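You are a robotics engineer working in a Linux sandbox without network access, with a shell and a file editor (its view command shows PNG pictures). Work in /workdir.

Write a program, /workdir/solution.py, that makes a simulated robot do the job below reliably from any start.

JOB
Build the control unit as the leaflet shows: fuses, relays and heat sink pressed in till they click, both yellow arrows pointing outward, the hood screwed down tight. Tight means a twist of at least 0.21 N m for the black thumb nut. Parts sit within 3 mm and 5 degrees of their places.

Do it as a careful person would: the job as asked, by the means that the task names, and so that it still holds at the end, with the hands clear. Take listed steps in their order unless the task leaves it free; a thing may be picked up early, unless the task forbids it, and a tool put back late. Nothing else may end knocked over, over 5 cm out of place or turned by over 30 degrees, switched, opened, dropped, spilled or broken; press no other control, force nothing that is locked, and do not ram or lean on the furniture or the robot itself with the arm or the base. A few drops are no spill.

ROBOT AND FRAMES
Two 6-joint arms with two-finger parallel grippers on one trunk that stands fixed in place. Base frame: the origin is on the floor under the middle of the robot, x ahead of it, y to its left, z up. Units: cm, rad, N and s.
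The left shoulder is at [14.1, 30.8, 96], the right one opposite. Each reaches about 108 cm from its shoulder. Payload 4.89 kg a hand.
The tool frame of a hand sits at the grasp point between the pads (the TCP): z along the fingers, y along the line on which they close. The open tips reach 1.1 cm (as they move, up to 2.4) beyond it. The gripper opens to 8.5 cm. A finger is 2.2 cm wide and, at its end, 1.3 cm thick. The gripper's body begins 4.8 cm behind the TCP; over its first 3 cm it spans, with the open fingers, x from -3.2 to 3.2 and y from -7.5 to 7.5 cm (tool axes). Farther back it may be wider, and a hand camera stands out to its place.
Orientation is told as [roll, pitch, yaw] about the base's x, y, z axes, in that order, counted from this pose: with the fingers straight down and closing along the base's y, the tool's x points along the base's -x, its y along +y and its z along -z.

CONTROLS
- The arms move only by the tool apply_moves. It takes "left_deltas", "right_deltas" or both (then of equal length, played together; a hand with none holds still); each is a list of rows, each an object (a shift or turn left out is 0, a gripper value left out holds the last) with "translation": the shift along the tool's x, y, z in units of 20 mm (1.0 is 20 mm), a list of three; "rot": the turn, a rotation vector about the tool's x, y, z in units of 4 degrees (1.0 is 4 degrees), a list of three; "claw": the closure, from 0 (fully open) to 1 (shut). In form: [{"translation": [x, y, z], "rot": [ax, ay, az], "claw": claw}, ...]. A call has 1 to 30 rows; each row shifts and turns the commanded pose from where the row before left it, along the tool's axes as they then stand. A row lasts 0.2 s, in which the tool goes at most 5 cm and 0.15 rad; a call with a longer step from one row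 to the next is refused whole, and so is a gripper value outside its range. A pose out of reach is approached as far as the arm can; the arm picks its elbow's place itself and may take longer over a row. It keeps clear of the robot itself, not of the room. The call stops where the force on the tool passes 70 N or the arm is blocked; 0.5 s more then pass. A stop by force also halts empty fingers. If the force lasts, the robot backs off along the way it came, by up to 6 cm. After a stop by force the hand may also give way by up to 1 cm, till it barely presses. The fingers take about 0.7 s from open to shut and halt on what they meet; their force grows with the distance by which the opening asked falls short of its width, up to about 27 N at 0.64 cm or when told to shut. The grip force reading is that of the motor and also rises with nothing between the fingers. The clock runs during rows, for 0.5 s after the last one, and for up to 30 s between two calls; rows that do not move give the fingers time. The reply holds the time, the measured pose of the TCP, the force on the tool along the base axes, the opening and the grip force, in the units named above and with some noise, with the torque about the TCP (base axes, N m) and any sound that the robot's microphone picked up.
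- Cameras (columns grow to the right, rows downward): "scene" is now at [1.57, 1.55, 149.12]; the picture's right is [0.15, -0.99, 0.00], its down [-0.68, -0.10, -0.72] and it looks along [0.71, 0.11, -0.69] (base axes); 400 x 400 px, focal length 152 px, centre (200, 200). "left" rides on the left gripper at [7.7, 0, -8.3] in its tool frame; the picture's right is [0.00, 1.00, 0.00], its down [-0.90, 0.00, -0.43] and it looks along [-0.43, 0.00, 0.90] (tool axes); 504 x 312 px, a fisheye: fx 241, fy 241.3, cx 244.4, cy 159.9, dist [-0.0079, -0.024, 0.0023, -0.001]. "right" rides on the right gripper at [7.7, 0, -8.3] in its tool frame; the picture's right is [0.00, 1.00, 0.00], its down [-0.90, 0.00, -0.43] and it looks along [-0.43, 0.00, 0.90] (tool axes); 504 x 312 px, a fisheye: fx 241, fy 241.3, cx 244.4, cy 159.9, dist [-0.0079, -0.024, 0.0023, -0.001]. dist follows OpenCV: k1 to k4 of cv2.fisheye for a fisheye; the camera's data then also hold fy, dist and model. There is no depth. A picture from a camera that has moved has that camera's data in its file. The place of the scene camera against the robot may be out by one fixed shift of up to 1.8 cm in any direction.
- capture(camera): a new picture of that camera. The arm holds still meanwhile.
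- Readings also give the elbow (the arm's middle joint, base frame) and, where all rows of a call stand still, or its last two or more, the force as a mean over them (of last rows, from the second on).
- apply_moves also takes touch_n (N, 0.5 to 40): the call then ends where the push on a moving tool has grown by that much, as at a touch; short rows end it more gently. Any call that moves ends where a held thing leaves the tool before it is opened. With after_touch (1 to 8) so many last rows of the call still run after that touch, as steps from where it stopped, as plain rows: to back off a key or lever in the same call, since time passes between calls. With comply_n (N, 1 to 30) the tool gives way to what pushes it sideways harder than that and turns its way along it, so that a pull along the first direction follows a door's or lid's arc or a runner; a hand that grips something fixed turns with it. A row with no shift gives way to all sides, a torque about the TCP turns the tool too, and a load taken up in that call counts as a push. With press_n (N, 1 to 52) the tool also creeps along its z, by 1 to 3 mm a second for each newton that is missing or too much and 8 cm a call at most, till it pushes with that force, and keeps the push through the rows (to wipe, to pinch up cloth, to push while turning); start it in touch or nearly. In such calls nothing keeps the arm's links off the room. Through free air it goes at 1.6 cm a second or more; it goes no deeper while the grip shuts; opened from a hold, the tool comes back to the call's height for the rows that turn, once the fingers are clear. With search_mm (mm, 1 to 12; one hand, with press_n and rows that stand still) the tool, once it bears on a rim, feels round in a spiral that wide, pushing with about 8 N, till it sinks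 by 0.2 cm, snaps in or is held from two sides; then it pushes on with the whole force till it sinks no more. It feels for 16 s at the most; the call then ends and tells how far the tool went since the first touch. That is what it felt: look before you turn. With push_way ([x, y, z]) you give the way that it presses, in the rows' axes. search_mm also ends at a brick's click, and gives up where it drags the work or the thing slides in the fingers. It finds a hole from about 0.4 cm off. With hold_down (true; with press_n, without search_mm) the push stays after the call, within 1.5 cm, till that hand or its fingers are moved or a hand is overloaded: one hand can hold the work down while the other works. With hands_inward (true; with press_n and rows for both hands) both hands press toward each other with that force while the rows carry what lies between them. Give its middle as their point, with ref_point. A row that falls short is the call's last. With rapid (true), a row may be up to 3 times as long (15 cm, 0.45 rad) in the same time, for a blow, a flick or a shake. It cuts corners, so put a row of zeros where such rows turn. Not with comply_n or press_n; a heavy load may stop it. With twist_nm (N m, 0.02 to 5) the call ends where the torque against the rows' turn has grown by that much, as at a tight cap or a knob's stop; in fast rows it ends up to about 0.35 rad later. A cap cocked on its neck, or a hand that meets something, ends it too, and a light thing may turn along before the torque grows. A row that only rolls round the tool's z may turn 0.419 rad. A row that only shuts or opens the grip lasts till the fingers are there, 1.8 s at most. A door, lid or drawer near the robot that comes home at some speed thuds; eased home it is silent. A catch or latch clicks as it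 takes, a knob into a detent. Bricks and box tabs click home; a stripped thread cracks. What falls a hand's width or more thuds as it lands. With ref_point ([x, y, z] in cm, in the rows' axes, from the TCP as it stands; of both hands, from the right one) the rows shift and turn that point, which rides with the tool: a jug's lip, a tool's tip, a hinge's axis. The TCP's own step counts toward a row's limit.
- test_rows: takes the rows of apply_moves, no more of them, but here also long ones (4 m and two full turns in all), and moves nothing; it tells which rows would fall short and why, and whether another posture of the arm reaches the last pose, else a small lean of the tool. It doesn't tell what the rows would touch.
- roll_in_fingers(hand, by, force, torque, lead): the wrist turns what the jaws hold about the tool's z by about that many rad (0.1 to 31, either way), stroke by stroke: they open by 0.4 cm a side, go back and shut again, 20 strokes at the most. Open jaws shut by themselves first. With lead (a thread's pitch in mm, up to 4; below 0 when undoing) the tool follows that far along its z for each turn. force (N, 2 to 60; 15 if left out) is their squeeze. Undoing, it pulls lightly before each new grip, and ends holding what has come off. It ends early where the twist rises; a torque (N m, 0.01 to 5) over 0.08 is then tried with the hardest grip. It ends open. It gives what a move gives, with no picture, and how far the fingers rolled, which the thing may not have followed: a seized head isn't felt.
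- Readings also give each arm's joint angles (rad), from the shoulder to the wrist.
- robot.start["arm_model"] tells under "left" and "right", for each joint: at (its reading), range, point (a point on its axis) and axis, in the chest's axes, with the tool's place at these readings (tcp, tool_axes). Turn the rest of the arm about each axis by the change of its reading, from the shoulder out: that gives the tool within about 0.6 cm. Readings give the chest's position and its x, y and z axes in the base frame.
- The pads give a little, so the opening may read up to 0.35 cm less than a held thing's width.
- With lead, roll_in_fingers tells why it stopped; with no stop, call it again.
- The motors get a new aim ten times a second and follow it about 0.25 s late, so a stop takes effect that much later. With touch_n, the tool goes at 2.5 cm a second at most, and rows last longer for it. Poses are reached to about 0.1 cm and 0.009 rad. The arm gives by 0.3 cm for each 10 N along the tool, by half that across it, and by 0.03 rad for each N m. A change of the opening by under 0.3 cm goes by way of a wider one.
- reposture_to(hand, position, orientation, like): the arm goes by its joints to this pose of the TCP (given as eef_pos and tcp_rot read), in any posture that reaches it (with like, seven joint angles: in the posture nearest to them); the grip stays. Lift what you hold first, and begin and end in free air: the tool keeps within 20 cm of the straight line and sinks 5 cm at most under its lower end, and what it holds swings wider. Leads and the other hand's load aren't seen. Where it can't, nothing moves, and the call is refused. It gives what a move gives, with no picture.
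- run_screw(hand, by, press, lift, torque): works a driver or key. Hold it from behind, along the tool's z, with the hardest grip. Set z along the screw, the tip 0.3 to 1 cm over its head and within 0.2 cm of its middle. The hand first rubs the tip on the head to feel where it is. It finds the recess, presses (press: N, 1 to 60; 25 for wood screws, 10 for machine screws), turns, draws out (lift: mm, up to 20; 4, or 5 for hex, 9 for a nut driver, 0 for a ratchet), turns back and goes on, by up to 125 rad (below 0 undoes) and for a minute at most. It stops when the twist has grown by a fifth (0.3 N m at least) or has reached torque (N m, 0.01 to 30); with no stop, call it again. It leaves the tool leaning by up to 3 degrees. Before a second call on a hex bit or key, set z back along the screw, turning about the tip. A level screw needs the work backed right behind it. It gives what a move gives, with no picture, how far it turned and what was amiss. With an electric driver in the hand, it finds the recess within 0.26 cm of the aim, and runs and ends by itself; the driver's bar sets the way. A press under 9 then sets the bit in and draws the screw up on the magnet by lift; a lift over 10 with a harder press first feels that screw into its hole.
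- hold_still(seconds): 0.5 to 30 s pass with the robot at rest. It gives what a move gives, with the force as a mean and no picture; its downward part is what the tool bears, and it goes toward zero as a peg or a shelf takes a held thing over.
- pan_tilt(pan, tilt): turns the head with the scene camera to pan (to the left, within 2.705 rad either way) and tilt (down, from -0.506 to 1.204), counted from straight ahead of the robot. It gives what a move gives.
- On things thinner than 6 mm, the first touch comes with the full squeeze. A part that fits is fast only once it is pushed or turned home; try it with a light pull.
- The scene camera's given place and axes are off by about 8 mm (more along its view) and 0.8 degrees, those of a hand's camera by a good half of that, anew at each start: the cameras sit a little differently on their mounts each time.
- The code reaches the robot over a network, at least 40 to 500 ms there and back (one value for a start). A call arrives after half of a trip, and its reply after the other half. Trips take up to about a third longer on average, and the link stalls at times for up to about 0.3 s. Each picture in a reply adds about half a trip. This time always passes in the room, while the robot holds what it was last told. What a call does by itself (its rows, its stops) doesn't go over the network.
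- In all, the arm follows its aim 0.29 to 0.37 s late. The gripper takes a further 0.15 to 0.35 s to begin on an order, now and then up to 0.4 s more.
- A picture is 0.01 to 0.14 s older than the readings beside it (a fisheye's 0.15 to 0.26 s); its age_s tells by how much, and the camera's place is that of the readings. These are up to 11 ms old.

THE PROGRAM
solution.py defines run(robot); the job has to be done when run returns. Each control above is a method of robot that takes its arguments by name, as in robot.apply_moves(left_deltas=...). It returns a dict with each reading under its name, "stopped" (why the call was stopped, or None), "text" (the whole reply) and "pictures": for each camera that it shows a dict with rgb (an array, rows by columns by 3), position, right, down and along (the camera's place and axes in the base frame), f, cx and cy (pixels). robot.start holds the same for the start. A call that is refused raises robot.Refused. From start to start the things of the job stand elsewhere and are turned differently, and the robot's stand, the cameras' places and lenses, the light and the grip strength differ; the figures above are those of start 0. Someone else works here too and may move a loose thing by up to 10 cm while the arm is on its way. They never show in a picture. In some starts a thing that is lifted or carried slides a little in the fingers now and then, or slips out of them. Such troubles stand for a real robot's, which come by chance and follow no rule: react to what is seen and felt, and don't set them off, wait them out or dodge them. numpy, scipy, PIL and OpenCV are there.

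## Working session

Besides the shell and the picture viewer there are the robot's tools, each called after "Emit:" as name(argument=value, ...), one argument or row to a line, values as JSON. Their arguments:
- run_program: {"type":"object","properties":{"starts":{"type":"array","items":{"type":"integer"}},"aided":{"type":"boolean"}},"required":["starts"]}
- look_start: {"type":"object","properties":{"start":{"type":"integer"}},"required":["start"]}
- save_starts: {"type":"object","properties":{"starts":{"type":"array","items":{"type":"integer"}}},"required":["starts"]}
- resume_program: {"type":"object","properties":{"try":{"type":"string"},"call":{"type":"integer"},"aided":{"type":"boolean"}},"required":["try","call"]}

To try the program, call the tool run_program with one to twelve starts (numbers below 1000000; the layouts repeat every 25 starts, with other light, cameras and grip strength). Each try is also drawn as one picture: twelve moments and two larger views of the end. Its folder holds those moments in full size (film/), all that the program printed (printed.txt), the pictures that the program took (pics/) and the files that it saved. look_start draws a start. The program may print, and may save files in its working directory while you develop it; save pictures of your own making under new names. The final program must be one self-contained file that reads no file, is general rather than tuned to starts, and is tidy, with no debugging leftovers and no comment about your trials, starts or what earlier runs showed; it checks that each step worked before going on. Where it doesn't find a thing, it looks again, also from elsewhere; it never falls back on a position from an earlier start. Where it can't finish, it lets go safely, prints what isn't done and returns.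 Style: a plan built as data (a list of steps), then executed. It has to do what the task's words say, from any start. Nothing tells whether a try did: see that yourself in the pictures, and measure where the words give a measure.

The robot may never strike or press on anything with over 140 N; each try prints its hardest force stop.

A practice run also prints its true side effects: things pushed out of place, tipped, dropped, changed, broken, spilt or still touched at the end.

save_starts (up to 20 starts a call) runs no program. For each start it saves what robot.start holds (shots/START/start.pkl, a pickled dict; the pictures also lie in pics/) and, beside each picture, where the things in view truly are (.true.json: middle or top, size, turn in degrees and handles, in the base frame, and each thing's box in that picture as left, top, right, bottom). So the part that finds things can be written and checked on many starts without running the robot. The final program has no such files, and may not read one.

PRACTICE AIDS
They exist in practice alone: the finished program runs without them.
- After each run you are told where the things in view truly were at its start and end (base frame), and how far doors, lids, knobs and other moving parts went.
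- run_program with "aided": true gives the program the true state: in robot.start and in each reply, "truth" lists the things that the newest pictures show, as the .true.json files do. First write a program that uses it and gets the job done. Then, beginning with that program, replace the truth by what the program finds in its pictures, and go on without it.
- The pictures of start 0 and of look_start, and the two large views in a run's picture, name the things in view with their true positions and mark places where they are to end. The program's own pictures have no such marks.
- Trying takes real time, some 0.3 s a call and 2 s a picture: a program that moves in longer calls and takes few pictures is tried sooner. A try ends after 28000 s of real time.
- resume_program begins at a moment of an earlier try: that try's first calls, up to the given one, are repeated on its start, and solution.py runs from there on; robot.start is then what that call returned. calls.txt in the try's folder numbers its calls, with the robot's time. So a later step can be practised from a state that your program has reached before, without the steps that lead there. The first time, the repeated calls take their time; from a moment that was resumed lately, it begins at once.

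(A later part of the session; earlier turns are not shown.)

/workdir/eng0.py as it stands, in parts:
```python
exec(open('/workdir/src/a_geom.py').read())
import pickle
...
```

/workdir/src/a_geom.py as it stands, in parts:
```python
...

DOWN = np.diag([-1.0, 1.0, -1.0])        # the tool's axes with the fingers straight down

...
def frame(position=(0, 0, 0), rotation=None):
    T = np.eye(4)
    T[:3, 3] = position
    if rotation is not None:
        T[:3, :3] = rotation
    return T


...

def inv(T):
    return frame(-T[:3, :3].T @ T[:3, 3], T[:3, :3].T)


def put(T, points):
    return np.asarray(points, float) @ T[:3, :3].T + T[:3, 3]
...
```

Emit:
run_program(
  starts=[100,101,102,103,104,105,106,107,108,109,110,111],
  aided=true,
)

```text
start 100: the program ran to its end; ended at 325 s after 187 calls; force stops 0; side effects: unit fuse is still touched; picture: runs/014_start100/film.png
truly, at the start (base frame, cm): control board middle [69.8, 59.3, 75.4], turned -97.0 degrees; white spacer middle [95.2, 61.9, 74.6], turned 132.0 degrees; white spacer middle [63.1, 30.8, 74.6], turned -152.0 degrees; white spacer middle [69.1, 4.0, 74.6], turned -19.0 degrees; cooling fan middle [94.8, 14.2, 76.5], turned -135.0 degrees; mains inlet middle [72.5, -6.0, 75.6], turned 159.0 degrees; clear hood middle [92.1, -0.2, 78.7], turned 3.0 degrees; cartridge fuse middle [88.3, 38.5, 75.3], turned -62.0 degrees; cartridge fuse middle [92.6, 40.7, 75.3], turned -62.0 degrees; plug-in relay middle [68.5, 46.6, 75.2], turned -58.0 degrees; plug-in relay middle [86.5, 60.1, 75.2], turned -119.0 degrees; heat sink middle [80.0, 57.9, 75.2], turned 130.0 degrees; black thumb nut middle [70.6, 12.3, 74.9], turned 65.0 degrees; black thumb nut middle [72.5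, -13.0, 74.9], turned -89.0 degrees; steel chassis middle [74.7, 31.0, 77.9], turned -90.0 degrees
truly, at the end (base frame, cm): control board middle [74.9, 30.9, 77.3], turned -89.0 degrees; cooling fan middle [94.8, 14.2, 76.5], turned -135.0 degrees; mains inlet middle [72.5, -6.0, 75.6], turned 159.0 degrees; clear hood middle [92.1, -0.2, 78.7], turned 3.0 degrees; cartridge fuse middle [74.8, 27.2, 80.5], turned -89.0 degrees; cartridge fuse middle [92.6, 40.7, 75.3], turned -62.0 degrees; plug-in relay middle [68.5, 46.6, 75.2], turned -58.0 degrees; heat sink middle [80.0, 57.9, 75.2], turned 130.0 degrees; black thumb nut middle [70.6, 12.3, 74.9], turned 65.0 degrees; black thumb nut middle [72.5, -13.0, 74.9], turned -89.0 degrees; steel chassis middle [74.9, 31.0, 77.9], turned -89.0 degrees; fuse rest middle [90.4, 39.6, 74.6], turned -62.0 degrees; leaflet middle [115.9, 22.5, 87.3], turned -88.0 degrees
|spa t0.05 |spa t0.03 |spa t2.09 p0.10 |spa t2.10 p0.33 |boa t0.11 |fus TROUBLE(the fingers did not close on the fuse) t0.42 p0.32 p0.28 p0.27 probe WIDE WIDE TROUBLE(the board is not where it was) CRASH own(arm, step)
    ~~~~~~~~~~~~~^^^^^^^^^^^
  File "solution.py", line 1200, in put_down
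    spot = self.free_spot(arm, step)
  File "solution.py", line 1190, in free_spot
    raise Trouble("there is no room to put the %s down" % thing.kind)
<run_path>.Trouble: there is no room to put the fuse down

real 508 s, cpu 91 s, calls 187, pictures 59, clock 324.5

start 101: the program ran to its end; ended at 459 s after 254 calls; force stops 0; side effects: unit fuse is still touched; picture: runs/014_start101/film.png
truly, at the start (base frame, cm): control board middle [71.5, 42.7, 75.4], turned -162.0 degrees; white spacer middle [63.2, 19.8, 74.6], turned -39.0 degrees; white spacer middle [85.5, 38.9, 74.6], turned 48.0 degrees; white spacer middle [68.9, -5.2, 74.6], turned -135.0 degrees; white spacer middle [89.0, 28.2, 74.6], turned -63.0 degrees; cooling fan middle [90.5, 10.6, 76.5], turned -164.0 degrees; mains inlet middle [85.7, -2.9, 75.6], turned -20.0 degrees; clear hood middle [103.7, -11.1, 78.7], turned 60.0 degrees; cartridge fuse middle [92.5, 38.0, 75.3], turned -81.0 degrees; cartridge fuse middle [97.2, 38.7, 75.3], turned -81.0 degrees; plug-in relay middle [99.3, 45.5, 75.2], turned -116.0 degrees; plug-in relay middle [80.9, 52.9, 75.2], turned 141.0 degrees; heat sink middle [91.8, 47.2, 75.2], turned -4.0 degrees; black thumb nut middle [71.6, -0.6, 74.9], turned 11.0 degrees; black thumb nut middle [76.7, -9.7, 74.9], turned -107.0 degrees; steel chassis middle [74.7, 21.0, 77.9], turned -90.0 degrees
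truly, at the end (base frame, cm): control board middle [75.3, 21.1, 77.3], turned -90.0 degrees; cooling fan middle [90.5, 10.6, 76.5], turned -164.0 degrees; mains inlet middle [85.7, -2.9, 75.6], turned -20.0 degrees; clear hood middle [103.7, -11.1, 78.7], turned 60.0 degrees; cartridge fuse middle [74.9, 17.4, 76.9], turned -90.0 degrees; cartridge fuse middle [70.8, 17.6, 78.3], turned -90.0 degrees; plug-in relay middle [99.3, 45.5, 75.2], turned -116.0 degrees; plug-in relay middle [80.9, 52.9, 75.2], turned 141.0 degrees; black thumb nut middle [71.6, -0.6, 74.9], turned 11.0 degrees; steel chassis middle [75.3, 21.0, 77.9], turned -90.0 degrees; fuse rest middle [95.6, 38.3, 74.6], turned -80.0 degrees
|spa t0.06 |spa t0.07 |spa t2.14 p1.13 p0.07 |spa t2.14 p0.99 p0.04 |boa t0.05 |fus TROUBLE(the fingers did not close on the fuse) TROUBLE(the fuse has slipped out) fell [-7.9  8.9  0.5] tilt 131 TROUBLE(stopped in row 6 (left hand): the force on the too) t0.34 p0.22 snap p-0.08 |fus t0.40 p0.36 p0.35 p0.32 probe WIDE TROUBLE(the board is not where it was) TROUBLE(stopped in row 6 (left hand): the force on the too) TROUBLE(stopped in row 6 (left hand): the force on the too) WIDE TROUBLE(the board is not where it was) CRASH ^^^^^^^^^
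  File "solution.py", line 1286, in align
    self.follow_unit(step, view, [arm.load])
    ~~~~~~~~~~~~~~~~^^^^^^^^^^^^^^^^^^^^^^^^
  File "solution.py", line 1278, in follow_unit
    raise Trouble("the %s is not where it was" % step.host)
<run_path>.Trouble: the board is not where it was

real 495 s, cpu 47 s, calls 254, pictures 73, clock 458.8

start 102: the program ran to its end; ended at 382 s after 194 calls; force stops 0; side effects: none; picture: runs/014_start102/film.png
truly, at the start (base frame, cm): control board middle [48.5, -20.5, 75.4], turned 169.0 degrees; white spacer middle [54.6, -8.8, 74.6], turned 32.0 degrees; white spacer middle [92.7, -59.3, 74.6], turned -5.0 degrees; white spacer middle [89.9, -44.0, 74.6], turned 98.0 degrees; cooling fan middle [91.5, -29.9, 76.5], turned 60.0 degrees; mains inlet middle [87.0, -53.1, 75.6], turned 172.0 degrees; clear hood middle [105.5, -43.2, 78.7], turned -39.0 degrees; cartridge fuse middle [69.5, -16.9, 75.3], turned -38.0 degrees; cartridge fuse middle [72.4, -13.1, 75.3], turned -38.0 degrees; plug-in relay middle [73.4, -4.1, 75.2], turned 100.0 degrees; plug-in relay middle [93.9, -21.3, 75.2], turned 122.0 degrees; heat sink middle [63.5, -22.5, 75.2], turned 76.0 degrees; black thumb nut middle [91.0, -67.4, 74.9], turned 118.0 degrees; black thumb nut middle [98.8, -75.9, 74.9], turned 130.0 degrees; fuse rest middle [70.9, -15.1, 74.6], turned -38.0 degrees; steel chassis middle [73.3, -38.4, 77.9], turned -45.0 degrees
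truly, at the end (base frame, cm): control board middle [73.3, -38.3, 77.3], turned -45.0 degrees; white spacer middle [71.9, -31.3, 75.3], turned 27.0 degrees; white spacer middle [74.7, -45.4, 75.3], turned -4.0 degrees; white spacer middle [66.2, -37.0, 75.3], turned 67.0 degrees; cooling fan middle [91.5, -29.9, 76.5], turned 60.0 degrees; mains inlet middle [87.0, -53.1, 75.6], turned 172.0 degrees; clear hood middle [105.5, -43.2, 78.7], turned -39.0 degrees; cartridge fuse middle [80.7, -32.6, 74.5], turned -44.0 degrees; cartridge fuse middle [72.2, -13.0, 75.3], turned -38.0 degrees; plug-in relay middle [73.4, -4.1, 75.2], turned 100.0 degrees; plug-in relay middle [93.9, -21.3, 75.2], turned 122.0 degrees; heat sink middle [63.5, -22.5, 75.2], turned 76.0 degrees; black thumb nut middle [91.0, -67.4, 74.9], turned 118.0 degrees; black thumb nut middle [98.8, -75.9, 74.9], turned 130.0 degrees; steel chassis middle [73.3, -38.4, 77.9], turned -45.0 degrees; fuse rest middle [70.9, -15.0, 74.6], turned -38.0 degrees
|spa t1.03 p0.05 |spa t0.06 |spa t2.10 p0.94 p0.10 |spa SLID t1.77 p0.41 p-0.14 |boa t0.07 |fus WIDE TROUBLE(the board is not where it was) WIDE TROUBLE(the board is not where it was) TROUBLE(stopped in row 6 (right hand): the force on the to) TROUBLE(stopped in row 6 (right hand): the force on the to) CRASH ^^^^^^^^^^^^^^^^^^^^^^^^^^^^^^^^^^^^^^^^^^^^^^^^^^^^^^^
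  File "solution.py", line 621, in go
    raise Trouble(stop)
<run_path>.Trouble: stopped in row 6 (right hand): the force on the tool changed by as much as was asked; the commanded pose now lies on the row's line, as far along as the tool got

real 424 s, cpu 42 s, calls 194, pictures 58, clock 382.4

start 103: the program ran to its end; ended at 490 s after 212 calls; force stops 0; side effects: unit board is still touched; picture: runs/014_start103/film.png
truly, at the start (base frame, cm): control board middle [70.4, 64.7, 75.4], turned -119.0 degrees; white spacer middle [75.9, 8.2, 74.6], turned 168.0 degrees; white spacer middle [69.1, 43.0, 74.6], turned 54.0 degrees; white spacer middle [63.3, 46.5, 74.6], turned 45.0 degrees; cooling fan middle [64.8, -10.0, 76.5], turned -73.0 degrees; mains inlet middle [72.8, -4.7, 75.6], turned -112.0 degrees; clear hood middle [91.2, -6.8, 78.7], turned -96.0 degrees; cartridge fuse middle [81.4, 47.3, 75.3], turned -106.0 degrees; cartridge fuse middle [86.0, 46.0, 75.3], turned -106.0 degrees; plug-in relay middle [87.8, 33.5, 75.2], turned -169.0 degrees; heat sink middle [81.8, 56.4, 75.2], turned -179.0 degrees; black thumb nut middle [69.7, 0.4, 74.9], turned -175.0 degrees; black thumb nut middle [87.5, 9.1, 74.9], turned -162.0 degrees; steel chassis middle [74.7, 26.0, 77.9], turned -90.0 degrees
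truly, at the end (base frame, cm): control board middle [64.8, 25.5, 75.8], turned -90.0 degrees; white spacer middle [78.7, 32.5, 75.3], turned -176.0 degrees; white spacer middle [70.7, 20.5, 75.3], turned 168.0 degrees; white spacer middle [70.7, 32.6, 75.3], turned -22.0 degrees; white spacer middle [78.7, 20.5, 75.3], turned -32.0 degrees; cooling fan middle [64.8, -10.0, 76.5], turned -73.0 degrees; mains inlet middle [72.8, -4.7, 75.6], turned -112.0 degrees; clear hood middle [91.2, -6.8, 78.7], turned -96.0 degrees; cartridge fuse middle [64.3, 22.0, 75.8], turned 90.0 degrees; cartridge fuse middle [85.9, 46.1, 75.3], turned -106.0 degrees; plug-in relay middle [97.1, 58.7, 75.2], turned 47.0 degrees; plug-in relay middle [87.8, 33.5, 75.2], turned -169.0 degrees; black thumb nut middle [69.7, 0.4, 74.9], turned -175.0 degrees; black thumb nut middle [87.5, 9.1, 74.9], turned -162.0 degrees; steel chassis middle [74.7, 26.6, 77.9], turned -90.0 degrees; fuse rest middle [83.6, 46.7, 74.6], turned -106.0 degrees
missed-spacer missed-fan |spa t2.09 p1.81 p0.09 |spa t0.06 |spa t0.10 |spa t2.10 p1.67 p0.09 |boa t1.01 p0.06 |fus t0.47 p0.43 p0.40 p0.19 probe SLID t0.37 p0.25 p0.21 p0.19 probe WIDE WIDE TROUBLE(the board is not where it was) TROUBLE(stopped in row 3 (left hand): the force on the too) TROUBLE(stopped in row 5 (left hand): the force on the too) TROUBLE(stopped in row 3 (left hand): the force on the too) CRASH ^^^^^^^^^^^^^^^^^^^^^^^^^^^^^^^^^^^^^^^^^^^^^^^^^^^^^^^^
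  File "solution.py", line 621, in go
    raise Trouble(stop)
<run_path>.Trouble: stopped in row 3 (left hand): the force on the tool changed by as much as was asked; the commanded pose now lies on the row's line, as far along as the tool got

real 501 s, cpu 55 s, calls 212, pictures 64, clock 489.9

start 104: the program ran to its end; ended at 332 s after 180 calls; force stops 0; side effects: unit fuse is still touched; picture: runs/014_start104/film.png
truly, at the start (base frame, cm): control board middle [70.7, 56.1, 75.4], turned 57.0 degrees; white spacer middle [64.7, 39.4, 74.6], turned -47.0 degrees; white spacer middle [63.7, 6.2, 74.6], turned -142.0 degrees; cooling fan middle [86.8, 22.7, 76.5], turned 155.0 degrees; mains inlet middle [68.1, -8.1, 75.6], turned -46.0 degrees; clear hood middle [89.7, -6.7, 78.7], turned -51.0 degrees; cartridge fuse middle [86.5, 46.5, 75.3], turned -125.0 degrees; cartridge fuse middle [90.4, 43.8, 75.3], turned -125.0 degrees; plug-in relay middle [87.0, 54.1, 75.2], turned -103.0 degrees; plug-in relay middle [80.3, 67.5, 75.2], turned -172.0 degrees; heat sink middle [77.0, 73.1, 75.2], turned 12.0 degrees; black thumb nut middle [65.5, -2.2, 74.9], turned -26.0 degrees; black thumb nut middle [69.4, 6.2, 74.9], turned -78.0 degrees; steel chassis middle [74.7, 31.0, 77.9], turned -90.0 degrees
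truly, at the end (base frame, cm): control board middle [74.8, 30.9, 77.3], turned -90.0 degrees; cooling fan middle [86.8, 22.7, 76.5], turned 155.0 degrees; mains inlet middle [68.1, -8.1, 75.6], turned -46.0 degrees; clear hood middle [89.7, -6.7, 78.7], turned -51.0 degrees; cartridge fuse middle [74.3, 27.1, 81.3], turned -90.0 degrees; cartridge fuse middle [90.2, 43.8, 75.3], turned -125.0 degrees; plug-in relay middle [87.0, 54.1, 75.2], turned -103.0 degrees; plug-in relay middle [80.3, 67.5, 75.2], turned -172.0 degrees; heat sink middle [77.0, 73.1, 75.2], turned 12.0 degrees; black thumb nut middle [65.5, -2.2, 74.9], turned -26.0 degrees; black thumb nut middle [69.4, 6.2, 74.9], turned -78.0 degrees; steel chassis middle [74.7, 31.0, 77.9], turned -90.0 degrees; fuse rest middle [88.3, 45.2, 74.6], turned -125.0 degrees; leaflet middle [117.4, 37.0, 87.3], turned -93.0 degrees
missed-spacer |spa t0.46 p0.03 |spa SLID t1.58 p0.17 |spa t2.05 p0.42 p0.03 |spa SLID t1.78 p1.77 p1.77 probe t1.77 p1.76 p1.76 probe t1.61 p0.41 p-0.35 |boa t0.89 p0.08 |fus WIDE TROUBLE(the board is not where it was) CRASH own(arm, step)
    ~~~~~~~~~~~~~^^^^^^^^^^^
  File "solution.py", line 1200, in put_down
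    spot = self.free_spot(arm, step)
  File "solution.py", line 1190, in free_spot
    raise Trouble("there is no room to put the %s down" % thing.kind)
<run_path>.Trouble: there is no room to put the fuse down

real 503 s, cpu 83 s, calls 180, pictures 56, clock 331.7

start 105: the program ran to its end; ended at 334 s after 160 calls; force stops 0; side effects: unit fuse is still touched; picture: runs/014_start105/film.png
truly, at the start (base frame, cm): control board middle [73.3, 54.6, 75.4], turned -167.0 degrees; white spacer middle [70.2, 3.0, 74.6], turned 164.0 degrees; white spacer middle [83.6, 47.4, 74.6], turned -149.0 degrees; cooling fan middle [70.5, -22.1, 76.5], turned -46.0 degrees; mains inlet middle [90.2, -15.6, 75.6], turned 91.0 degrees; clear hood middle [93.9, 3.2, 78.7], turned 86.0 degrees; cartridge fuse middle [87.8, 41.4, 75.3], turned -92.0 degrees; cartridge fuse middle [92.6, 41.2, 75.3], turned -92.0 degrees; plug-in relay middle [81.2, 40.5, 75.2], turned -88.0 degrees; plug-in relay middle [66.8, 43.3, 75.2], turned -99.0 degrees; heat sink middle [91.4, 55.0, 75.2], turned -2.0 degrees; black thumb nut middle [67.2, -12.8, 74.9], turned 35.0 degrees; black thumb nut middle [74.4, -0.1, 74.9], turned -78.0 degrees
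truly, at the end (base frame, cm): control board middle [74.7, 21.0, 77.3], turned -91.0 degrees; cooling fan middle [70.5, -22.1, 76.5], turned -46.0 degrees; mains inlet middle [90.2, -15.6, 75.6], turned 91.0 degrees; clear hood middle [93.9, 3.2, 78.7], turned 86.0 degrees; cartridge fuse middle [74.3, 17.4, 80.9], turned -89.0 degrees; cartridge fuse middle [92.7, 41.3, 75.3], turned -90.0 degrees; plug-in relay middle [81.2, 40.5, 75.2], turned -88.0 degrees; plug-in relay middle [66.8, 43.3, 75.2], turned -99.0 degrees; heat sink middle [91.4, 55.0, 75.2], turned -2.0 degrees; black thumb nut middle [74.4, -0.1, 74.9], turned -78.0 degrees; steel chassis middle [74.7, 21.0, 77.9], turned -90.0 degrees; fuse rest middle [90.3, 41.3, 74.6], turned -93.0 degrees; leaflet middle [116.4, 13.2, 87.3], turned -91.0 degrees
|spa t2.12 p2.04 p0.06 |spa t0.07 |spa t2.10 p0.08 |spa t2.14 p2.10 p2.07 probe t0.07 |boa t0.08 |fus WIDE TROUBLE(the board is not where it was) CRASH own(arm, step)
    ~~~~~~~~~~~~~^^^^^^^^^^^
  File "solution.py", line 1200, in put_down
    spot = self.free_spot(arm, step)
  File "solution.py", line 1190, in free_spot
    raise Trouble("there is no room to put the %s down" % thing.kind)
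<run_path>.Trouble: there is no room to put the fuse down

real 437 s, cpu 62 s, calls 160, pictures 52, clock 333.7

start 106: the program ran to its end; ended at 370 s after 167 calls; force stops 0; side effects: unit fuse is still touched; picture: runs/014_start106/film.png
truly, at the start (base frame, cm): control board middle [70.1, 45.0, 75.4], turned 93.0 degrees; white spacer middle [90.7, 49.4, 74.6], turned 24.0 degrees; white spacer middle [63.0, 24.9, 74.6], turned 130.0 degrees; white spacer middle [63.2, 12.1, 74.6], turned 164.0 degrees; cooling fan middle [86.0, 12.5, 76.5], turned -124.0 degrees; mains inlet middle [71.5, -23.3, 75.6], turned 47.0 degrees; clear hood middle [88.1, -19.8, 78.7], turned 107.0 degrees; cartridge fuse middle [83.0, 40.2, 75.3], turned -108.0 degrees; cartridge fuse middle [87.6, 38.7, 75.3], turned -108.0 degrees; plug-in relay middle [79.4, 52.3, 75.2], turned 2.0 degrees; plug-in relay middle [85.5, 20.4, 75.2], turned -142.0 degrees; heat sink middle [73.4, 58.8, 75.2], turned -34.0 degrees; black thumb nut middle [97.0, 12.3, 74.9], turned -90.0 degrees; black thumb nut middle [75.1, -5.6, 74.9], turned -147.0 degrees; steel chassis middle [74.7, 21.0, 77.9], turned -90.0 degrees; fuse rest middle [85.2, 39.5, 74.6], turned -108.0 degrees
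truly, at the end (base frame, cm): control board middle [74.8, 21.0, 77.3], turned -90.0 degrees; white spacer middle [78.7, 27.0, 75.3], turned -5.0 degrees; cooling fan middle [86.0, 12.5, 76.5], turned -124.0 degrees; mains inlet middle [71.5, -23.3, 75.6], turned 47.0 degrees; clear hood middle [88.1, -19.8, 78.7], turned 107.0 degrees; cartridge fuse middle [74.3, 17.4, 77.0], turned 90.0 degrees; cartridge fuse middle [87.7, 38.8, 80.3], turned -108.0 degrees; plug-in relay middle [79.4, 52.3, 75.2], turned 2.0 degrees; plug-in relay middle [85.5, 20.4, 75.2], turned -142.0 degrees; heat sink middle [73.4, 58.8, 75.2], turned -34.0 degrees; fuse rest middle [85.5, 39.4, 74.6], turned -108.0 degrees; steel chassis middle [74.7, 21.0, 77.9], turned -90.0 degrees; leaflet middle [114.1, 13.6, 87.3], turned -94.0 degrees
|spa t2.05 p2.03 p0.05 |spa t0.08 |spa t2.07 p0.06 |spa t2.10 p0.08 |boa t0.12 |fus t0.46 p0.30 snap p0.09 |fus TROUBLE(there is no room to put the fuse down) CRASH own(arm, step)
    ~~~~~~~~~~~~~^^^^^^^^^^^
  File "solution.py", line 1200, in put_down
    spot = self.free_spot(arm, step)
  File "solution.py", line 1190, in free_spot
    raise Trouble("there is no room to put the %s down" % thing.kind)
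<run_path>.Trouble: there is no room to put the fuse down

real 591 s, cpu 147 s, calls 167, pictures 52, clock 370.4

start 107: the program ran to its end; ended at 466 s after 250 calls; force stops 0; side effects: fuse rest is still touched; picture: runs/014_start107/film.png
truly, at the start (base frame, cm): control board middle [73.9, 45.8, 75.4], turned 48.0 degrees; white spacer middle [60.5, 37.8, 74.6], turned 14.0 degrees; white spacer middle [61.7, 17.5, 74.6], turned -36.0 degrees; cooling fan middle [66.5, -9.9, 76.5], turned 135.0 degrees; mains inlet middle [91.7, 22.8, 75.6], turned -56.0 degrees; clear hood middle [90.2, -12.3, 78.7], turned 170.0 degrees; cartridge fuse middle [88.7, 33.3, 75.3], turned -109.0 degrees; cartridge fuse middle [93.3, 31.7, 75.3], turned -109.0 degrees; plug-in relay middle [102.2, 50.2, 75.2], turned 142.0 degrees; plug-in relay middle [81.1, 62.4, 75.2], turned -89.0 degrees; heat sink middle [91.3, 52.4, 75.2], turned 112.0 degrees; black thumb nut middle [67.0, -26.8, 74.9], turned -152.0 degrees; black thumb nut middle [66.3, 0.8, 74.9], turned -127.0 degrees; steel chassis middle [74.7, 21.0, 77.9], turned -90.0 degrees
truly, at the end (base frame, cm): control board middle [74.8, 21.0, 77.3], turned -90.0 degrees; white spacer middle [70.7, 26.9, 75.3], turned -81.0 degrees; cooling fan middle [66.5, -9.9, 76.5], turned 135.0 degrees; mains inlet middle [91.7, 22.8, 75.6], turned -56.0 degrees; clear hood middle [90.2, -12.3, 78.7], turned 170.0 degrees; cartridge fuse middle [74.3, 17.3, 77.0], turned 90.0 degrees; cartridge fuse middle [66.9, 17.3, 76.3], turned -93.0 degrees; plug-in relay middle [102.2, 50.2, 75.2], turned 142.0 degrees; plug-in relay middle [81.1, 62.4, 75.2], turned -89.0 degrees; heat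 sink middle [91.3, 52.4, 75.2], turned 112.0 degrees; black thumb nut middle [67.0, -26.8, 74.9], turned -152.0 degrees; black thumb nut middle [66.3, 0.8, 74.9], turned -127.0 degrees; fuse rest middle [68.0, 16.5, 76.4], turned -91.0 degrees; steel chassis middle [74.7, 21.0, 77.9], turned -90.0 degrees
missed-spacer missed-spacer |spa t1.49 p0.11 |spa TROUBLE(the spacer has slipped out) fell [-4.9 -8.8  0.6] tilt 0 t0.07 |spa t0.09 |spa t2.10 p0.07 |boa t0.08 |fus t0.42 p0.25 snap p0.06 |fus WIDE TROUBLE(the board is not where it was) TROUBLE(stopped in row 3 (left hand): the force on the too) TROUBLE(stopped in row 3 (left hand): the force on the too) TROUBLE(stopped in row 2 (left hand): the force on the too) CRASH ^^^^^^^^^^^^^^^^^^^^^^^^^^^^^^^^^^^^^^^^^^^^^^^^^^^^^^^^
  File "solution.py", line 621, in go
    raise Trouble(stop)
<run_path>.Trouble: stopped in row 2 (left hand): the force on the tool changed by as much as was asked; the commanded pose now lies on the row's line, as far along as the tool got

real 500 s, cpu 42 s, calls 250, pictures 72, clock 465.7

start 108: the program ran to its end; ended at 370 s after 181 calls; force stops 0; side effects: unit fuse is still touched; picture: runs/014_start108/film.png
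truly, at the start (base frame, cm): control board middle [75.8, 52.1, 75.4], turned 86.0 degrees; white spacer middle [75.4, 3.0, 74.6], turned -128.0 degrees; white spacer middle [64.4, 21.8, 74.6], turned -102.0 degrees; cooling fan middle [75.4, -13.2, 76.5], turned 22.0 degrees; mains inlet middle [65.3, -10.3, 75.6], turned 141.0 degrees; clear hood middle [94.3, -6.8, 78.7], turned 93.0 degrees; cartridge fuse middle [86.9, 48.0, 75.3], turned -97.0 degrees; cartridge fuse middle [91.6, 47.4, 75.3], turned -97.0 degrees; plug-in relay middle [79.5, 73.7, 75.2], turned 118.0 degrees; plug-in relay middle [95.6, 71.7, 75.2], turned -171.0 degrees; heat sink middle [70.8, 63.7, 75.2], turned 130.0 degrees; black thumb nut middle [93.0, 25.8, 74.9], turned -139.0 degrees; black thumb nut middle [73.0, 9.5, 74.9], turned -57.0 degrees
truly, at the end (base frame, cm): control board middle [74.6, 31.0, 77.3], turned -90.0 degrees; white spacer middle [78.7, 37.0, 75.3], turned -128.0 degrees; cooling fan middle [75.4, -13.2, 76.5], turned 22.0 degrees; mains inlet middle [65.3, -10.3, 75.6], turned 141.0 degrees; clear hood middle [94.3, -6.8, 78.7], turned 93.0 degrees; cartridge fuse middle [74.1, 27.4, 77.1], turned 90.0 degrees; cartridge fuse middle [91.7, 47.4, 80.3], turned -97.0 degrees; plug-in relay middle [79.5, 73.7, 75.2], turned 118.0 degrees; plug-in relay middle [95.6, 71.7, 75.2], turned -171.0 degrees; heat sink middle [70.8, 63.7, 75.2], turned 130.0 degrees; black thumb nut middle [93.0, 25.8, 74.9], turned -139.0 degrees; black thumb nut middle [73.0, 9.5, 74.9], turned -57.0 degrees; fuse rest middle [89.4, 47.7, 74.6], turned -97.0 degrees; leaflet middle [111.4, 44.0, 87.3], turned -81.0 degrees; steel chassis middle [74.7, 31.0, 77.9], turned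 -90.0 degrees
|spa t0.25 |spa t0.07 |spa t2.07 p0.05 |spa TROUBLE(the spacer is not where it was) t0.09 |boa t0.03 |fus t0.35 p0.26 snap p0.10 |fus TROUBLE(the fingers did not close on the fuse) TROUBLE(there is no room to put the fuse down) CRASH own(arm, step)
    ~~~~~~~~~~~~~^^^^^^^^^^^
  File "solution.py", line 1200, in put_down
    spot = self.free_spot(arm, step)
  File "solution.py", line 1190, in free_spot
    raise Trouble("there is no room to put the %s down" % thing.kind)
<run_path>.Trouble: there is no room to put the fuse down

real 565 s, cpu 145 s, calls 181, pictures 56, clock 369.7

start 109: the program ran to its end; ended at 425 s after 208 calls; force stops 0; side effects: unit spacer is still touched; picture: runs/014_start109/film.png
truly, at the start (base frame, cm): control board middle [59.5, -14.8, 75.4], turned 130.0 degrees; white spacer middle [72.2, -16.9, 74.6], turned -103.0 degrees; white spacer middle [72.9, -38.8, 74.6], turned 43.0 degrees; white spacer middle [84.7, -52.2, 74.6], turned 21.0 degrees; cooling fan middle [100.7, -51.7, 76.5], turned 132.0 degrees; mains inlet middle [92.1, -42.3, 75.6], turned 152.0 degrees; clear hood middle [110.4, -35.6, 78.7], turned -38.0 degrees; cartridge fuse middle [87.1, -11.9, 75.3], turned -41.0 degrees; cartridge fuse middle [90.2, -8.3, 75.3], turned -41.0 degrees; plug-in relay middle [73.7, -3.3, 75.2], turned 90.0 degrees; plug-in relay middle [50.4, 1.0, 75.2], turned -145.0 degrees; heat sink middle [70.7, -7.7, 75.2], turned -22.0 degrees; black thumb nut middle [81.9, -46.6, 74.9], turned -117.0 degrees; black thumb nut middle [107.7, -59.2, 74.9], turned 68.0 degrees; steel chassis middle [80.4, -31.3, 77.9], turned -45.0 degrees
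truly, at the end (base frame, cm): control board middle [59.5, -14.8, 75.4], turned 130.0 degrees; white spacer middle [78.9, -24.4, 78.1], turned -144.0 degrees; white spacer middle [87.5, -32.7, 75.3], turned -132.0 degrees; white spacer middle [73.3, -29.9, 75.3], turned 49.0 degrees; white spacer middle [81.9, -38.4, 75.3], turned 20.0 degrees; cooling fan middle [100.7, -51.7, 76.5], turned 132.0 degrees; mains inlet middle [92.1, -42.3, 75.6], turned 152.0 degrees; clear hood middle [110.4, -35.6, 78.7], turned -38.0 degrees; cartridge fuse middle [87.1, -11.9, 75.3], turned -41.0 degrees; cartridge fuse middle [90.2, -8.3, 75.3], turned -41.0 degrees; plug-in relay middle [73.7, -3.3, 75.2], turned 90.0 degrees; plug-in relay middle [50.4, 1.0, 75.2], turned -145.0 degrees; heat sink middle [70.7, -7.7, 75.2], turned -22.0 degrees; black thumb nut middle [81.9, -46.6, 74.9], turned -117.0 degrees; black thumb nut middle [107.7, -59.2, 74.9], turned 68.0 degrees; steel chassis middle [80.4, -31.3, 77.9], turned -45.0 degrees
missed-fuse |spa TROUBLE(the spacer is not where it was) TROUBLE(the spacer is not where it was) t2.18 p2.08 p1.57 probe t2.01 p0.06 |spa t0.02 |spa t0.37 p0.08 |spa t2.08 p2.05 p2.03 probe WIDE TROUBLE(the chassis is not where it was) WIDE TROUBLE(the chassis is not where it was) WIDE TROUBLE(the chassis is not where it was) WIDE TROUBLE(the chassis is not where it was) CRASH ^^^^^^^
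  File "solution.py", line 1286, in align
    self.follow_unit(step, view, [arm.load])
    ~~~~~~~~~~~~~~~~^^^^^^^^^^^^^^^^^^^^^^^^
  File "solution.py", line 1278, in follow_unit
    raise Trouble("the %s is not where it was" % step.host)
<run_path>.Trouble: the chassis is not where it was

real 453 s, cpu 51 s, calls 208, pictures 63, clock 424.9

start 110: the program ran to its end; ended at 508 s after 232 calls; force stops 0; side effects: unit fuse is still touched; picture: runs/014_start110/film.png
truly, at the start (base frame, cm): control board middle [56.0, -22.2, 75.4], turned 66.0 degrees; white spacer middle [78.1, -20.1, 74.6], turned -141.0 degrees; white spacer middle [67.4, -48.9, 74.6], turned -135.0 degrees; white spacer middle [80.0, -10.8, 74.6], turned 115.0 degrees; cooling fan middle [89.1, -64.6, 76.5], turned -16.0 degrees; mains inlet middle [94.7, -36.4, 75.6], turned 15.0 degrees; clear hood middle [103.8, -52.6, 78.7], turned 45.0 degrees; cartridge fuse middle [65.6, -12.5, 75.3], turned -46.0 degrees; cartridge fuse middle [69.1, -9.2, 75.3], turned -46.0 degrees; plug-in relay middle [86.9, -21.7, 75.2], turned -82.0 degrees; plug-in relay middle [60.4, -2.4, 75.2], turned 133.0 degrees; heat sink middle [70.2, 2.8, 75.2], turned 76.0 degrees; black thumb nut middle [83.0, -56.4, 74.9], turned 19.0 degrees; steel chassis middle [73.3, -38.4, 77.9], turned -45.0 degrees; fuse rest middle [67.3, -10.9, 74.6], turned -46.0 degrees
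truly, at the end (base frame, cm): control board middle [73.3, -38.4, 77.3], turned -45.0 degrees; white spacer middle [66.3, -37.0, 75.3], turned -132.0 degrees; cooling fan middle [89.1, -64.6, 76.5], turned -16.0 degrees; mains inlet middle [94.7, -36.4, 75.6], turned 15.0 degrees; clear hood middle [103.8, -52.6, 78.7], turned 45.0 degrees; cartridge fuse middle [75.7, -41.1, 78.2], turned -40.0 degrees; cartridge fuse middle [69.2, -9.0, 75.3], turned -46.0 degrees; plug-in relay middle [86.9, -21.7, 75.2], turned -82.0 degrees; plug-in relay middle [60.4, -2.4, 75.2], turned 133.0 degrees; heat sink middle [70.2, 2.8, 75.2], turned 76.0 degrees; black thumb nut middle [83.0, -56.4, 74.9], turned 19.0 degrees; steel chassis middle [73.3, -38.4, 77.9], turned -45.0 degrees; fuse rest middle [67.4, -10.8, 74.6], turned -46.0 degrees; leaflet middle [106.4, -11.7, 87.3], turned -45.0 degrees
|spa t2.13 p0.08 |spa t2.07 p0.04 |spa t2.14 p2.05 p0.07 |spa t2.12 p2.07 p1.07 probe t1.00 p0.13 |boa t0.03 |fus WIDE TROUBLE(the board is not where it was) WIDE TROUBLE(the board is not where it was) WIDE TROUBLE(the board is not where it was) WIDE TROUBLE(the board is not where it was) CRASH ^^^^^^^^^
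  File "solution.py", line 1286, in align
    self.follow_unit(step, view, [arm.load])
    ~~~~~~~~~~~~~~~~^^^^^^^^^^^^^^^^^^^^^^^^
  File "solution.py", line 1278, in follow_unit
    raise Trouble("the %s is not where it was" % step.host)
<run_path>.Trouble: the board is not where it was

real 486 s, cpu 42 s, calls 232, pictures 67, clock 506.8

start 111: the program ran to its end; ended at 446 s after 214 calls; force stops 0; side effects: unit board is still touched; picture: runs/014_start111/film.png
truly, at the start (base frame, cm): control board middle [49.2, -21.4, 75.4], turned -42.0 degrees; white spacer middle [54.9, -10.0, 74.6], turned 77.0 degrees; white spacer middle [76.5, -6.7, 74.6], turned 178.0 degrees; white spacer middle [89.9, -15.7, 74.6], turned 117.0 degrees; cooling fan middle [107.4, -63.7, 76.5], turned -90.0 degrees; mains inlet middle [93.3, -56.1, 75.6], turned 89.0 degrees; clear hood middle [108.3, -41.5, 78.7], turned 134.0 degrees; cartridge fuse middle [74.4, -20.4, 75.3], turned -44.0 degrees; cartridge fuse middle [77.7, -16.9, 75.3], turned -44.0 degrees; plug-in relay middle [62.8, -10.5, 75.2], turned -88.0 degrees; plug-in relay middle [89.1, -21.0, 75.2], turned -31.0 degrees; heat sink middle [61.3, -25.3, 75.2], turned 37.0 degrees; black thumb nut middle [67.2, -46.5, 74.9], turned 27.0 degrees; steel chassis middle [73.3, -38.4, 77.9], turned -45.0 degrees; fuse rest middle [76.0, -18.7, 74.6], turned -44.0 degrees
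truly, at the end (base frame, cm): control board middle [73.1, -38.2, 78.7], turned -45.0 degrees; white spacer middle [66.1, -37.0, 75.3], turned 50.0 degrees; mains inlet middle [93.3, -56.1, 75.6], turned 89.0 degrees; clear hood middle [108.3, -41.5, 78.7], turned 134.0 degrees; cartridge fuse middle [74.4, -20.4, 75.3], turned -44.0 degrees; cartridge fuse middle [77.7, -16.9, 75.3], turned -44.0 degrees; plug-in relay middle [62.8, -10.5, 75.2], turned -88.0 degrees; plug-in relay middle [89.1, -21.0, 75.2], turned -31.0 degrees; heat sink middle [61.3, -25.3, 75.2], turned 37.0 degrees; black thumb nut middle [67.2, -46.5, 74.9], turned 27.0 degrees; black thumb nut middle [91.5, -30.9, 74.9], turned 168.0 degrees; steel chassis middle [73.2, -38.4, 77.9], turned -45.0 degrees; fuse rest middle [76.0, -18.7, 74.6], turned -44.0 degrees; leaflet middle [101.6, -7.9, 87.3], turned -48.0 degrees
|spa SLID t1.83 p1.78 p0.88 probe t2.08 p1.80 p1.75 probe t0.87 p-0.21 |spa t0.05 |spa t2.11 p2.06 p0.12 |spa t2.09 p0.99 p0.06 |boa WIDE TROUBLE(the chassis is not where it was) WIDE TROUBLE(the chassis is not where it was) WIDE TROUBLE(the chassis is not where it was) WIDE TROUBLE(the chassis is not where it was) CRASH ^^^^^^^
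  File "solution.py", line 1286, in align
    self.follow_unit(step, view, [arm.load])
    ~~~~~~~~~~~~~~~~^^^^^^^^^^^^^^^^^^^^^^^^
  File "solution.py", line 1278, in follow_unit
    raise Trouble("the %s is not where it was" % step.host)
<run_path>.Trouble: the chassis is not where it was

real 512 s, cpu 63 s, calls 214, pictures 64, clock 445.5
```

```bash
cd /workdir; for r in 102 105 110; do echo == $r; grep -A22 "step 5" runs/014_start$r/dev.txt | cut -c1-200 | grep -v -E "comfort|grasp" | head -14; done; echo; grep -h "host" runs/014_start111/dev.txt | tail -12 | cut -c1-200
```

```text
== 102
======== step 5 fuse cpu 30
[142 285s close fuse] close look 0.477 [0.019 0.003 0.    0.    0.    0.003] truth-est [ 0.02  0.03 -0.06] yaw -0.1 tilt 9
[145 291s close fuse] gripped 1.020 [-0.9 -0.5  4.7] [-0.029 -0.133 -0.114 -0.003 -0.001  0.004]
[147 293s held fuse] hold 1.020 [0.335 0.374] [-0.118  0.     0.266 -0.    -0.034 -0.   ] truth-est [0.08 0.03 0.07] yaw 0.1 tilt 8
[149 297s seat fuse] hold 1.020 [0.409 0.453] [-0.081 -0.021  0.224  0.    -0.015 -0.001] truth-est [0.04 0.09 0.11] yaw 0.2 tilt 8
[149 297s seat fuse] host 0.646 [-0.037  0.055  0.     0.     0.    -0.003] truth-est [ 0.09  0.05 -0.03] yaw 0.0 tilt 0
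[149 297s seat fuse] align [ 0.095  0.199  0.     0.001 -0.    -0.001]
[151 300s seat fuse] hold 1.020 [0.354 0.415] [-0.19  -0.014  0.386 -0.    -0.049 -0.   ] truth-est [0.01 0.04 0.1 ] yaw 0.3 tilt 8
[151 300s seat fuse] host 0.531 [ 0.003  0.011  0.     0.     0.    -0.021] truth-est [ 0.09  0.04 -0.03] yaw 0.1 tilt 0
[151 300s seat fuse] align [-0.277  0.177  0.     0.001  0.    -0.022]
[153 302s seat fuse] hold 1.020 [0.336 0.358] [-0.233  0.001  0.431  0.    -0.074  0.001] truth-est [0.03 0.02 0.05] yaw 0.1 tilt 8
[153 302s seat fuse] host 0.139 [-0.229  0.241  0.     0.     0.    -0.014] truth-est [ 0.32 -0.2  -0.03] yaw -5.5 tilt 0
[153 302s seat fuse] host wide 0.140 [-0.209  0.232  0.     0.     0.    -0.011] truth-est [ 0.29 -0.19 -0.03] yaw -5.7 tilt 0
[153 302s seat fuse] TROUBLE the board is not where it was
== 105
======== step 5 fuse cpu 31
[145 307s hover fuse] hover inlet 0.7/-1 
[148 313s close fuse] close look 0.431 [-0.008 -0.046  0.     0.     0.    -0.013] truth-est [ 0.02 -0.   -0.01] yaw 0.7 tilt 9
[151 320s close fuse] gripped 1.000 [-0.3 -1.   1.1] [-0.249 -0.083 -0.079  0.004  0.002  0.001]
[153 321s held fuse] hold 1.000 [0.358 0.428] [-0.36   0.013  0.439  0.    -0.083  0.001] truth-est [-0.02  0.05 -0.01] yaw -0.3 tilt 6
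[155 326s seat fuse] hold 1.000 [0.357 0.399] [-0.298 -0.022  0.319 -0.    -0.086 -0.001] truth-est [-0.1  -0.01  0.02] yaw 0.5 tilt 6
[155 326s seat fuse] host 0.556 [0.042 0.059 0.    0.    0.    0.001] truth-est [-0.06 -0.13  0.12] yaw -1.0 tilt 0
[155 326s seat fuse] align [ 0.168 -0.006  0.    -0.001  0.     0.008]
[157 328s seat fuse] hold 1.000 [0.298 0.384] [-0.355  0.021  0.382  0.    -0.094  0.001] truth-est [-0.04  0.    0.03] yaw 0.0 tilt 6
[157 328s seat fuse] host 0.441 [-0.047  0.049  0.     0.     0.     0.017] truth-est [-0.01 -0.18  0.12] yaw -1.9 tilt 0
[157 328s seat fuse] align [-0.129 -0.181  0.    -0.001  0.     0.017]
[159 331s seat fuse] hold 1.000 [0.312 0.376] [-0.386 -0.007  0.44  -0.    -0.101 -0.   ] truth-est [-0.08  0.01  0.01] yaw -0.0 tilt 6
[159 331s seat fuse] host 0.000 [-0.3   -0.3    0.     0.     0.    -0.012] truth-est [0.29 0.12 0.12] yaw -1.2 tilt 0
[159 331s seat fuse] host wide 0.000 [-1.2   -1.2    0.     0.     0.    -0.124] truth-est [1.19 1.02 0.12] yaw 4.3 tilt 0
== 110
======== step 5 fuse cpu 30
[161 350s hover fuse] hover **MISSED fan [ 89.1 -64.6  74. ]; hood 0.7/0 
[164 357s close fuse] close look 0.473 [-0.004 -0.019  0.     0.     0.     0.013] truth-est [ 0.03 -0.02 -0.03] yaw -1.2 tilt 9
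[167 364s close fuse] gripped 0.940 [-0.4 -0.3  3.2] [-0.154  0.05  -0.226 -0.003  0.001  0.001]
[169 365s held fuse] hold 0.940 [0.421 0.428] [-0.1    0.013  0.107  0.     0.019  0.   ] truth-est [-0.17  0.03  0.04] yaw -0.1 tilt 9
[171 371s seat fuse] hold 0.940 [0.411 0.44 ] [-0.107  0.007  0.138  0.     0.014  0.001] truth-est [-0.1   0.03  0.08] yaw -0.2 tilt 10
[171 371s seat fuse] host 0.613 [-0.043  0.035  0.     0.     0.    -0.009] truth-est [ 0.04 -0.07 -0.  ] yaw -0.2 tilt 0
[171 371s seat fuse] align [-0.317 -0.164  0.     0.01   0.001 -0.013]
[173 373s seat fuse] hold 0.940 [0.352 0.371] [-0.11   0.008  0.146 -0.     0.022  0.001] truth-est [-0.06 -0.02  0.05] yaw -0.2 tilt 9
[173 373s seat fuse] host 0.319 [-0.011 -0.064  0.     0.     0.    -0.001] truth-est [ 0.05 -0.01 -0.  ] yaw -2.8 tilt 0
[173 373s seat fuse] align [ 0.287 -0.005  0.    -0.006 -0.004 -0.015]
[175 376s seat fuse] hold 0.940 [0.443 0.46 ] [-0.117  0.009  0.159  0.     0.013  0.001] truth-est [-0.07 -0.02  0.07] yaw -0.1 tilt 10
[175 376s seat fuse] host 0.065 [ 0.221  0.295  0.     0.     0.    -0.021] truth-est [-0.17 -0.3  -0.  ] yaw -14.0 tilt 0
[175 376s seat fuse] host wide 0.080 [-0.123  0.144  0.     0.     0.    -0.077] truth-est [ 0.18 -0.15 -0.  ] yaw -11.4 tilt 0

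[155 309s seat board] host 0.547 [-0.016  0.034  0.     0.     0.     0.003] truth-est [-0.04 -0.   -0.09] yaw -0.4 tilt 0
[157 311s seat board] host 0.599 [0.004 0.055 0.    0.    0.    0.002] truth-est [-0.05 -0.06 -0.09] yaw -0.5 tilt 0
[159 314s seat board] host 0.428 [-0.169  0.046  0.     0.     0.    -0.012] truth-est [ 0.12 -0.1  -0.09] yaw 0.3 tilt 0
[161 316s seat board] host 0.073 [-0.263  0.25   0.     0.     0.     0.026] truth-est [ 0.38 -0.35 -0.09] yaw -0.8 tilt 0
[161 316s seat board] host wide 0.076 [-0.341  0.04   0.     0.     0.     0.004] truth-est [ 0.46 -0.14 -0.09] yaw 0.5 tilt 0
[179 360s seat board] host 0.075 [-0.299  0.105  0.     0.     0.     0.013] truth-est [ 0.42 -0.21 -0.09] yaw -0.1 tilt 0
[179 360s seat board] host wide 0.074 [-0.3    0.102  0.     0.     0.     0.013] truth-est [ 0.42 -0.21 -0.09] yaw -0.1 tilt 0
[197 402s seat board] host 0.081 [-0.329  0.06   0.     0.     0.     0.004] truth-est [ 0.45 -0.16 -0.09] yaw 0.4 tilt 0
[197 402s seat board] host wide 0.083 [-0.323  0.065  0.     0.     0.     0.006] truth-est [ 0.44 -0.17 -0.09] yaw 0.4 tilt 0
[214 446s seat board] host 0.085 [-0.219  0.271  0.     0.     0.     0.032] truth-est [ 0.34 -0.38 -0.09] yaw -1.1 tilt 0
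[214 446s seat board] host wide 0.072 [-0.245  0.268  0.     0.     0.     0.029] truth-est [ 0.36 -0.37 -0.09] yaw -1.0 tilt 0
    raise Trouble("the %s is not where it was" % step.host)
```

```bash
cd /workdir && python - <<'E'
p='src/a_geom.py'; s=open(p).read()
s=s.replace('''def inv(T):
    return frame(-T[:3, :3].T @ T[:3, 3], T[:3, :3].T)


''','')
s=s.replace('''DOWN = np.diag''','''inv = np.linalg.inv
DOWN = np.diag''')
open(p,'w').write(s)
E
for r in 102 104 111; do echo == $r; grep -E "step [0-3] |hold|gripped|lowered|pressed|close look" runs/014_start$r/dev.txt | head -52| sed -e 's/stopped in row [0-9]*: //' -e 's/mf:.*//' -e 's/tq:.*//' -e 's/yaw.*tilt/tilt/' | cut -c1-150 | grep -B7 -A3 -E "(1\.[5-8][0-9]*) \[" | head -24; done
```

```text
== 102
[88 179s seat spacer] pressed 9 None 0.096 [-4.2 -3.8  8.7] 
======== step 3 spacer cpu 23
[98 199s close spacer] close look 0.541 [-0.007 -0.004  0.     0.     0.     0.   ] truth-est [ 0.1   0.07 -0.1 ] tilt 0
[101 205s close spacer] gripped 1.140 [0.  0.6 0.9] [-0.051 -0.106  0.097 -0.     0.003 -0.   ]
[103 207s held spacer] hold 1.140 [0.171 0.375] [-0.267  0.003  0.233  0.     0.052 -0.   ] truth-est [-0.23  0.03  0.07] tilt 0
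[105 212s seat spacer] hold 1.140 [0.254 0.295] [-0.425 -0.019  0.439  0.    -0.095  0.   ] truth-est [ 0.12  0.04 -0.07] tilt 3
[107 214s seat spacer] hold 1.140 [0.163 0.216] [-0.305 -0.002  0.445  0.     0.106 -0.   ] truth-est [ 0.11  0.03 -0.06] tilt 3
[108 216s seat spacer] lowered TOUCH 1.772 [ 0.1 -2.8  0.3] 
[109 220s seat spacer] pressed 7 None 0.413 [ 1.8 -4.1  0.7] 
[110 223s seat spacer] pressed 9 None -0.136 [-0.2 -4.6  8.4] 
[120 241s close board] close look 0.644 [-0.    -0.005  0.     0.     0.     0.001] truth-est [ 0.08  0.08 -0.1 ] tilt 0
== 104
[40 88s seat spacer] lowered TOUCH 0.463 [ 0.  -3.1  0.8] 
[41 91s seat spacer] pressed 7 None 0.033 [-0.8 -3.2  6.9] 
======== step 1 spacer cpu 16
[51 111s close spacer] close look 0.550 [-0.016  0.032  0.     0.     0.     0.   ] truth-est [ 0.01 -0.12 -0.01] tilt 0
[54 116s close spacer] gripped 1.180 [ 0.  -0.4  0.9] [-0.005  0.023 -0.098  0.001 -0.002 -0.005]
[56 118s held spacer] hold 1.180 [0.297 0.419] [-0.345 -0.     0.478 -0.     0.057  0.   ] truth-est [-0.09 -0.06  0.01] tilt 1
[58 121s seat spacer] hold 1.180 [0.217 0.292] [ 0.031 -0.015 -0.117  0.    -0.106  0.   ] truth-est [ 0.3  -0.07 -0.41] tilt 3
[59 124s seat spacer] lowered TOUCH 1.576 [ 1.5 -0.2 -0.3] 
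[60 128s seat spacer] pressed 7 None 0.168 [ 3.4 -2.8  2.1] 
======== step 2 spacer cpu 20
[70 144s close spacer] close look 0.417 [-0.077 -0.016  0.     0.     0.     0.   ] truth-est [ 0.06 -0.05 -0.01] tilt 0
--
======== step 3 spacer cpu 25
[106 208s close spacer] close look 0.517 [-0.033 -0.018  0.     0.     0.     0.   ] truth-est [ 0.05 -0.   -0.01] tilt 0
[109 213s close spacer] gripped 1.100 [ 0.4 -0.5  1. ] [-0.028  0.018  0.029 -0.001  0.001  0.004]
[111 215s held spacer] hold 1.100 [0.343 0.347] [-0.196  0.003  0.21  -0.    -0.019 -0.   ] truth-est [-0.08 -0.01  0.03] tilt 0
[113 218s seat spacer] hold 1.100 [0.172 0.305] [-0.341 -0.005  0.439 -0.     0.052  0.   ] truth-est [-0.1  -0.07 -0.05] tilt 0
[115 220s seat spacer] hold 1.100 [0.324 0.324] [ 0.01   0.01  -0.016  0.    -0.012 -0.   ] truth-est [ 0.34 -0.07 -0.47] tilt 3
[117 222s seat spacer] hold 1.100 [0.354 0.355] [ 0.094  0.009 -0.157 -0.    -0.045 -0.   ] truth-est [ 0.31 -0.06 -0.36] tilt 3
[118 225s seat spacer] lowered TOUCH 1.779 [-0.1  0.4 -0.2] 
[119 228s seat spacer] pressed 7 None 1.770 [-2.5 -0.1  5.4] 
[120 231s seat spacer] pressed 9 None 1.770 [-2.9  0.2 10.2] 
[123 232s stuck spacer] hold 1.100 [0.332 0.345] [ 0.098  0.013 -0.168 -0.    -0.045 -0.   ] truth-est [ 0.31 -0.03 -0.39] tilt 3
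[125 234s stuck spacer] hold 1.100 [0.357 0.354] [ 0.005  0.014 -0.037 -0.    -0.041 -0.   ] truth-est [ 0.29  0.01 -0.38] tilt 3
== 111
[31 76s close spacer] close look 0.486 [-0.018  0.033  0.     0.     0.     0.   ] truth-est [-0.02  0.11 -0.09] tilt 0
[34 82s close spacer] gripped 1.160 [ 0.7 -0.1 -0.8] [-0.11  -0.016  0.072  0.     0.    -0.002]
[36 84s held spacer] hold 1.120 [0.298 0.321] [-0.181 -0.022  0.194  0.    -0.045  0.   ] truth-est [0.03 0.   0.04] tilt 0
[38 89s seat spacer] hold 1.120 [0.156 0.303] [-0.213 -0.003  0.308 -0.     0.057  0.   ] truth-est [-0.01  0.07  0.11] tilt 0
[40 91s seat spacer] hold 1.120 [0.314 0.33 ] [-0.298 -0.012  0.447 -0.     0.015  0.   ] truth-est [ 0.28 -0.01 -0.13] tilt 3
[42 93s seat spacer] hold 1.120 [0.358 0.361] [-0.118 -0.013  0.153 -0.    -0.001  0.   ] truth-est [ 0.22  0.07 -0.21] tilt 3
[44 95s seat spacer] hold 1.120 [0.328 0.339] [-0.043 -0.004  0.064 -0.     0.001  0.   ] truth-est [ 0.25  0.06 -0.23] tilt 3
[45 98s seat spacer] lowered TOUCH 1.829 [ 2.3 -1.2  0.9] 
[46 101s seat spacer] pressed 7 None 1.779 [ 3.  -1.6  6.5] 
[47 105s seat spacer] pressed 9 None 0.879 [ 5.9 -2.5  1.6] 
[50 107s stuck spacer] hold 1.120 [0.344 0.36 ] [-0.11  -0.009  0.142 -0.     0.002  0.   ] truth-est [ 0.25  0.04 -0.16] tilt 3
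[52 110s stuck spacer] lowered TOUCH 2.081 [ 3.5  0.1 -1.5] 
[53 114s stuck spacer] pressed 7 None 1.803 [ 1.7 -1.2  5.8] 
[54 117s stuck spacer] pressed 9 None 1.755 [ 3.6 -1.4  8.8] 
[57 118s stuck spacer] hold 1.120 [0.379 0.397] [-0.116 -0.006  0.117  0.    -0.036  0.   ] truth-est [ 0.29  0.07 -0.16] tilt 4
[59 120s stuck spacer] hold 1.120 [0.374 0.381] [-0.085 -0.01   0.076  0.    -0.035  0.   ] truth-est [ 0.24  0.07 -0.14] tilt 4
[61 125s stuck spacer] lowered TOUCH 0.872 [0.7 0.2 0.9] 
```

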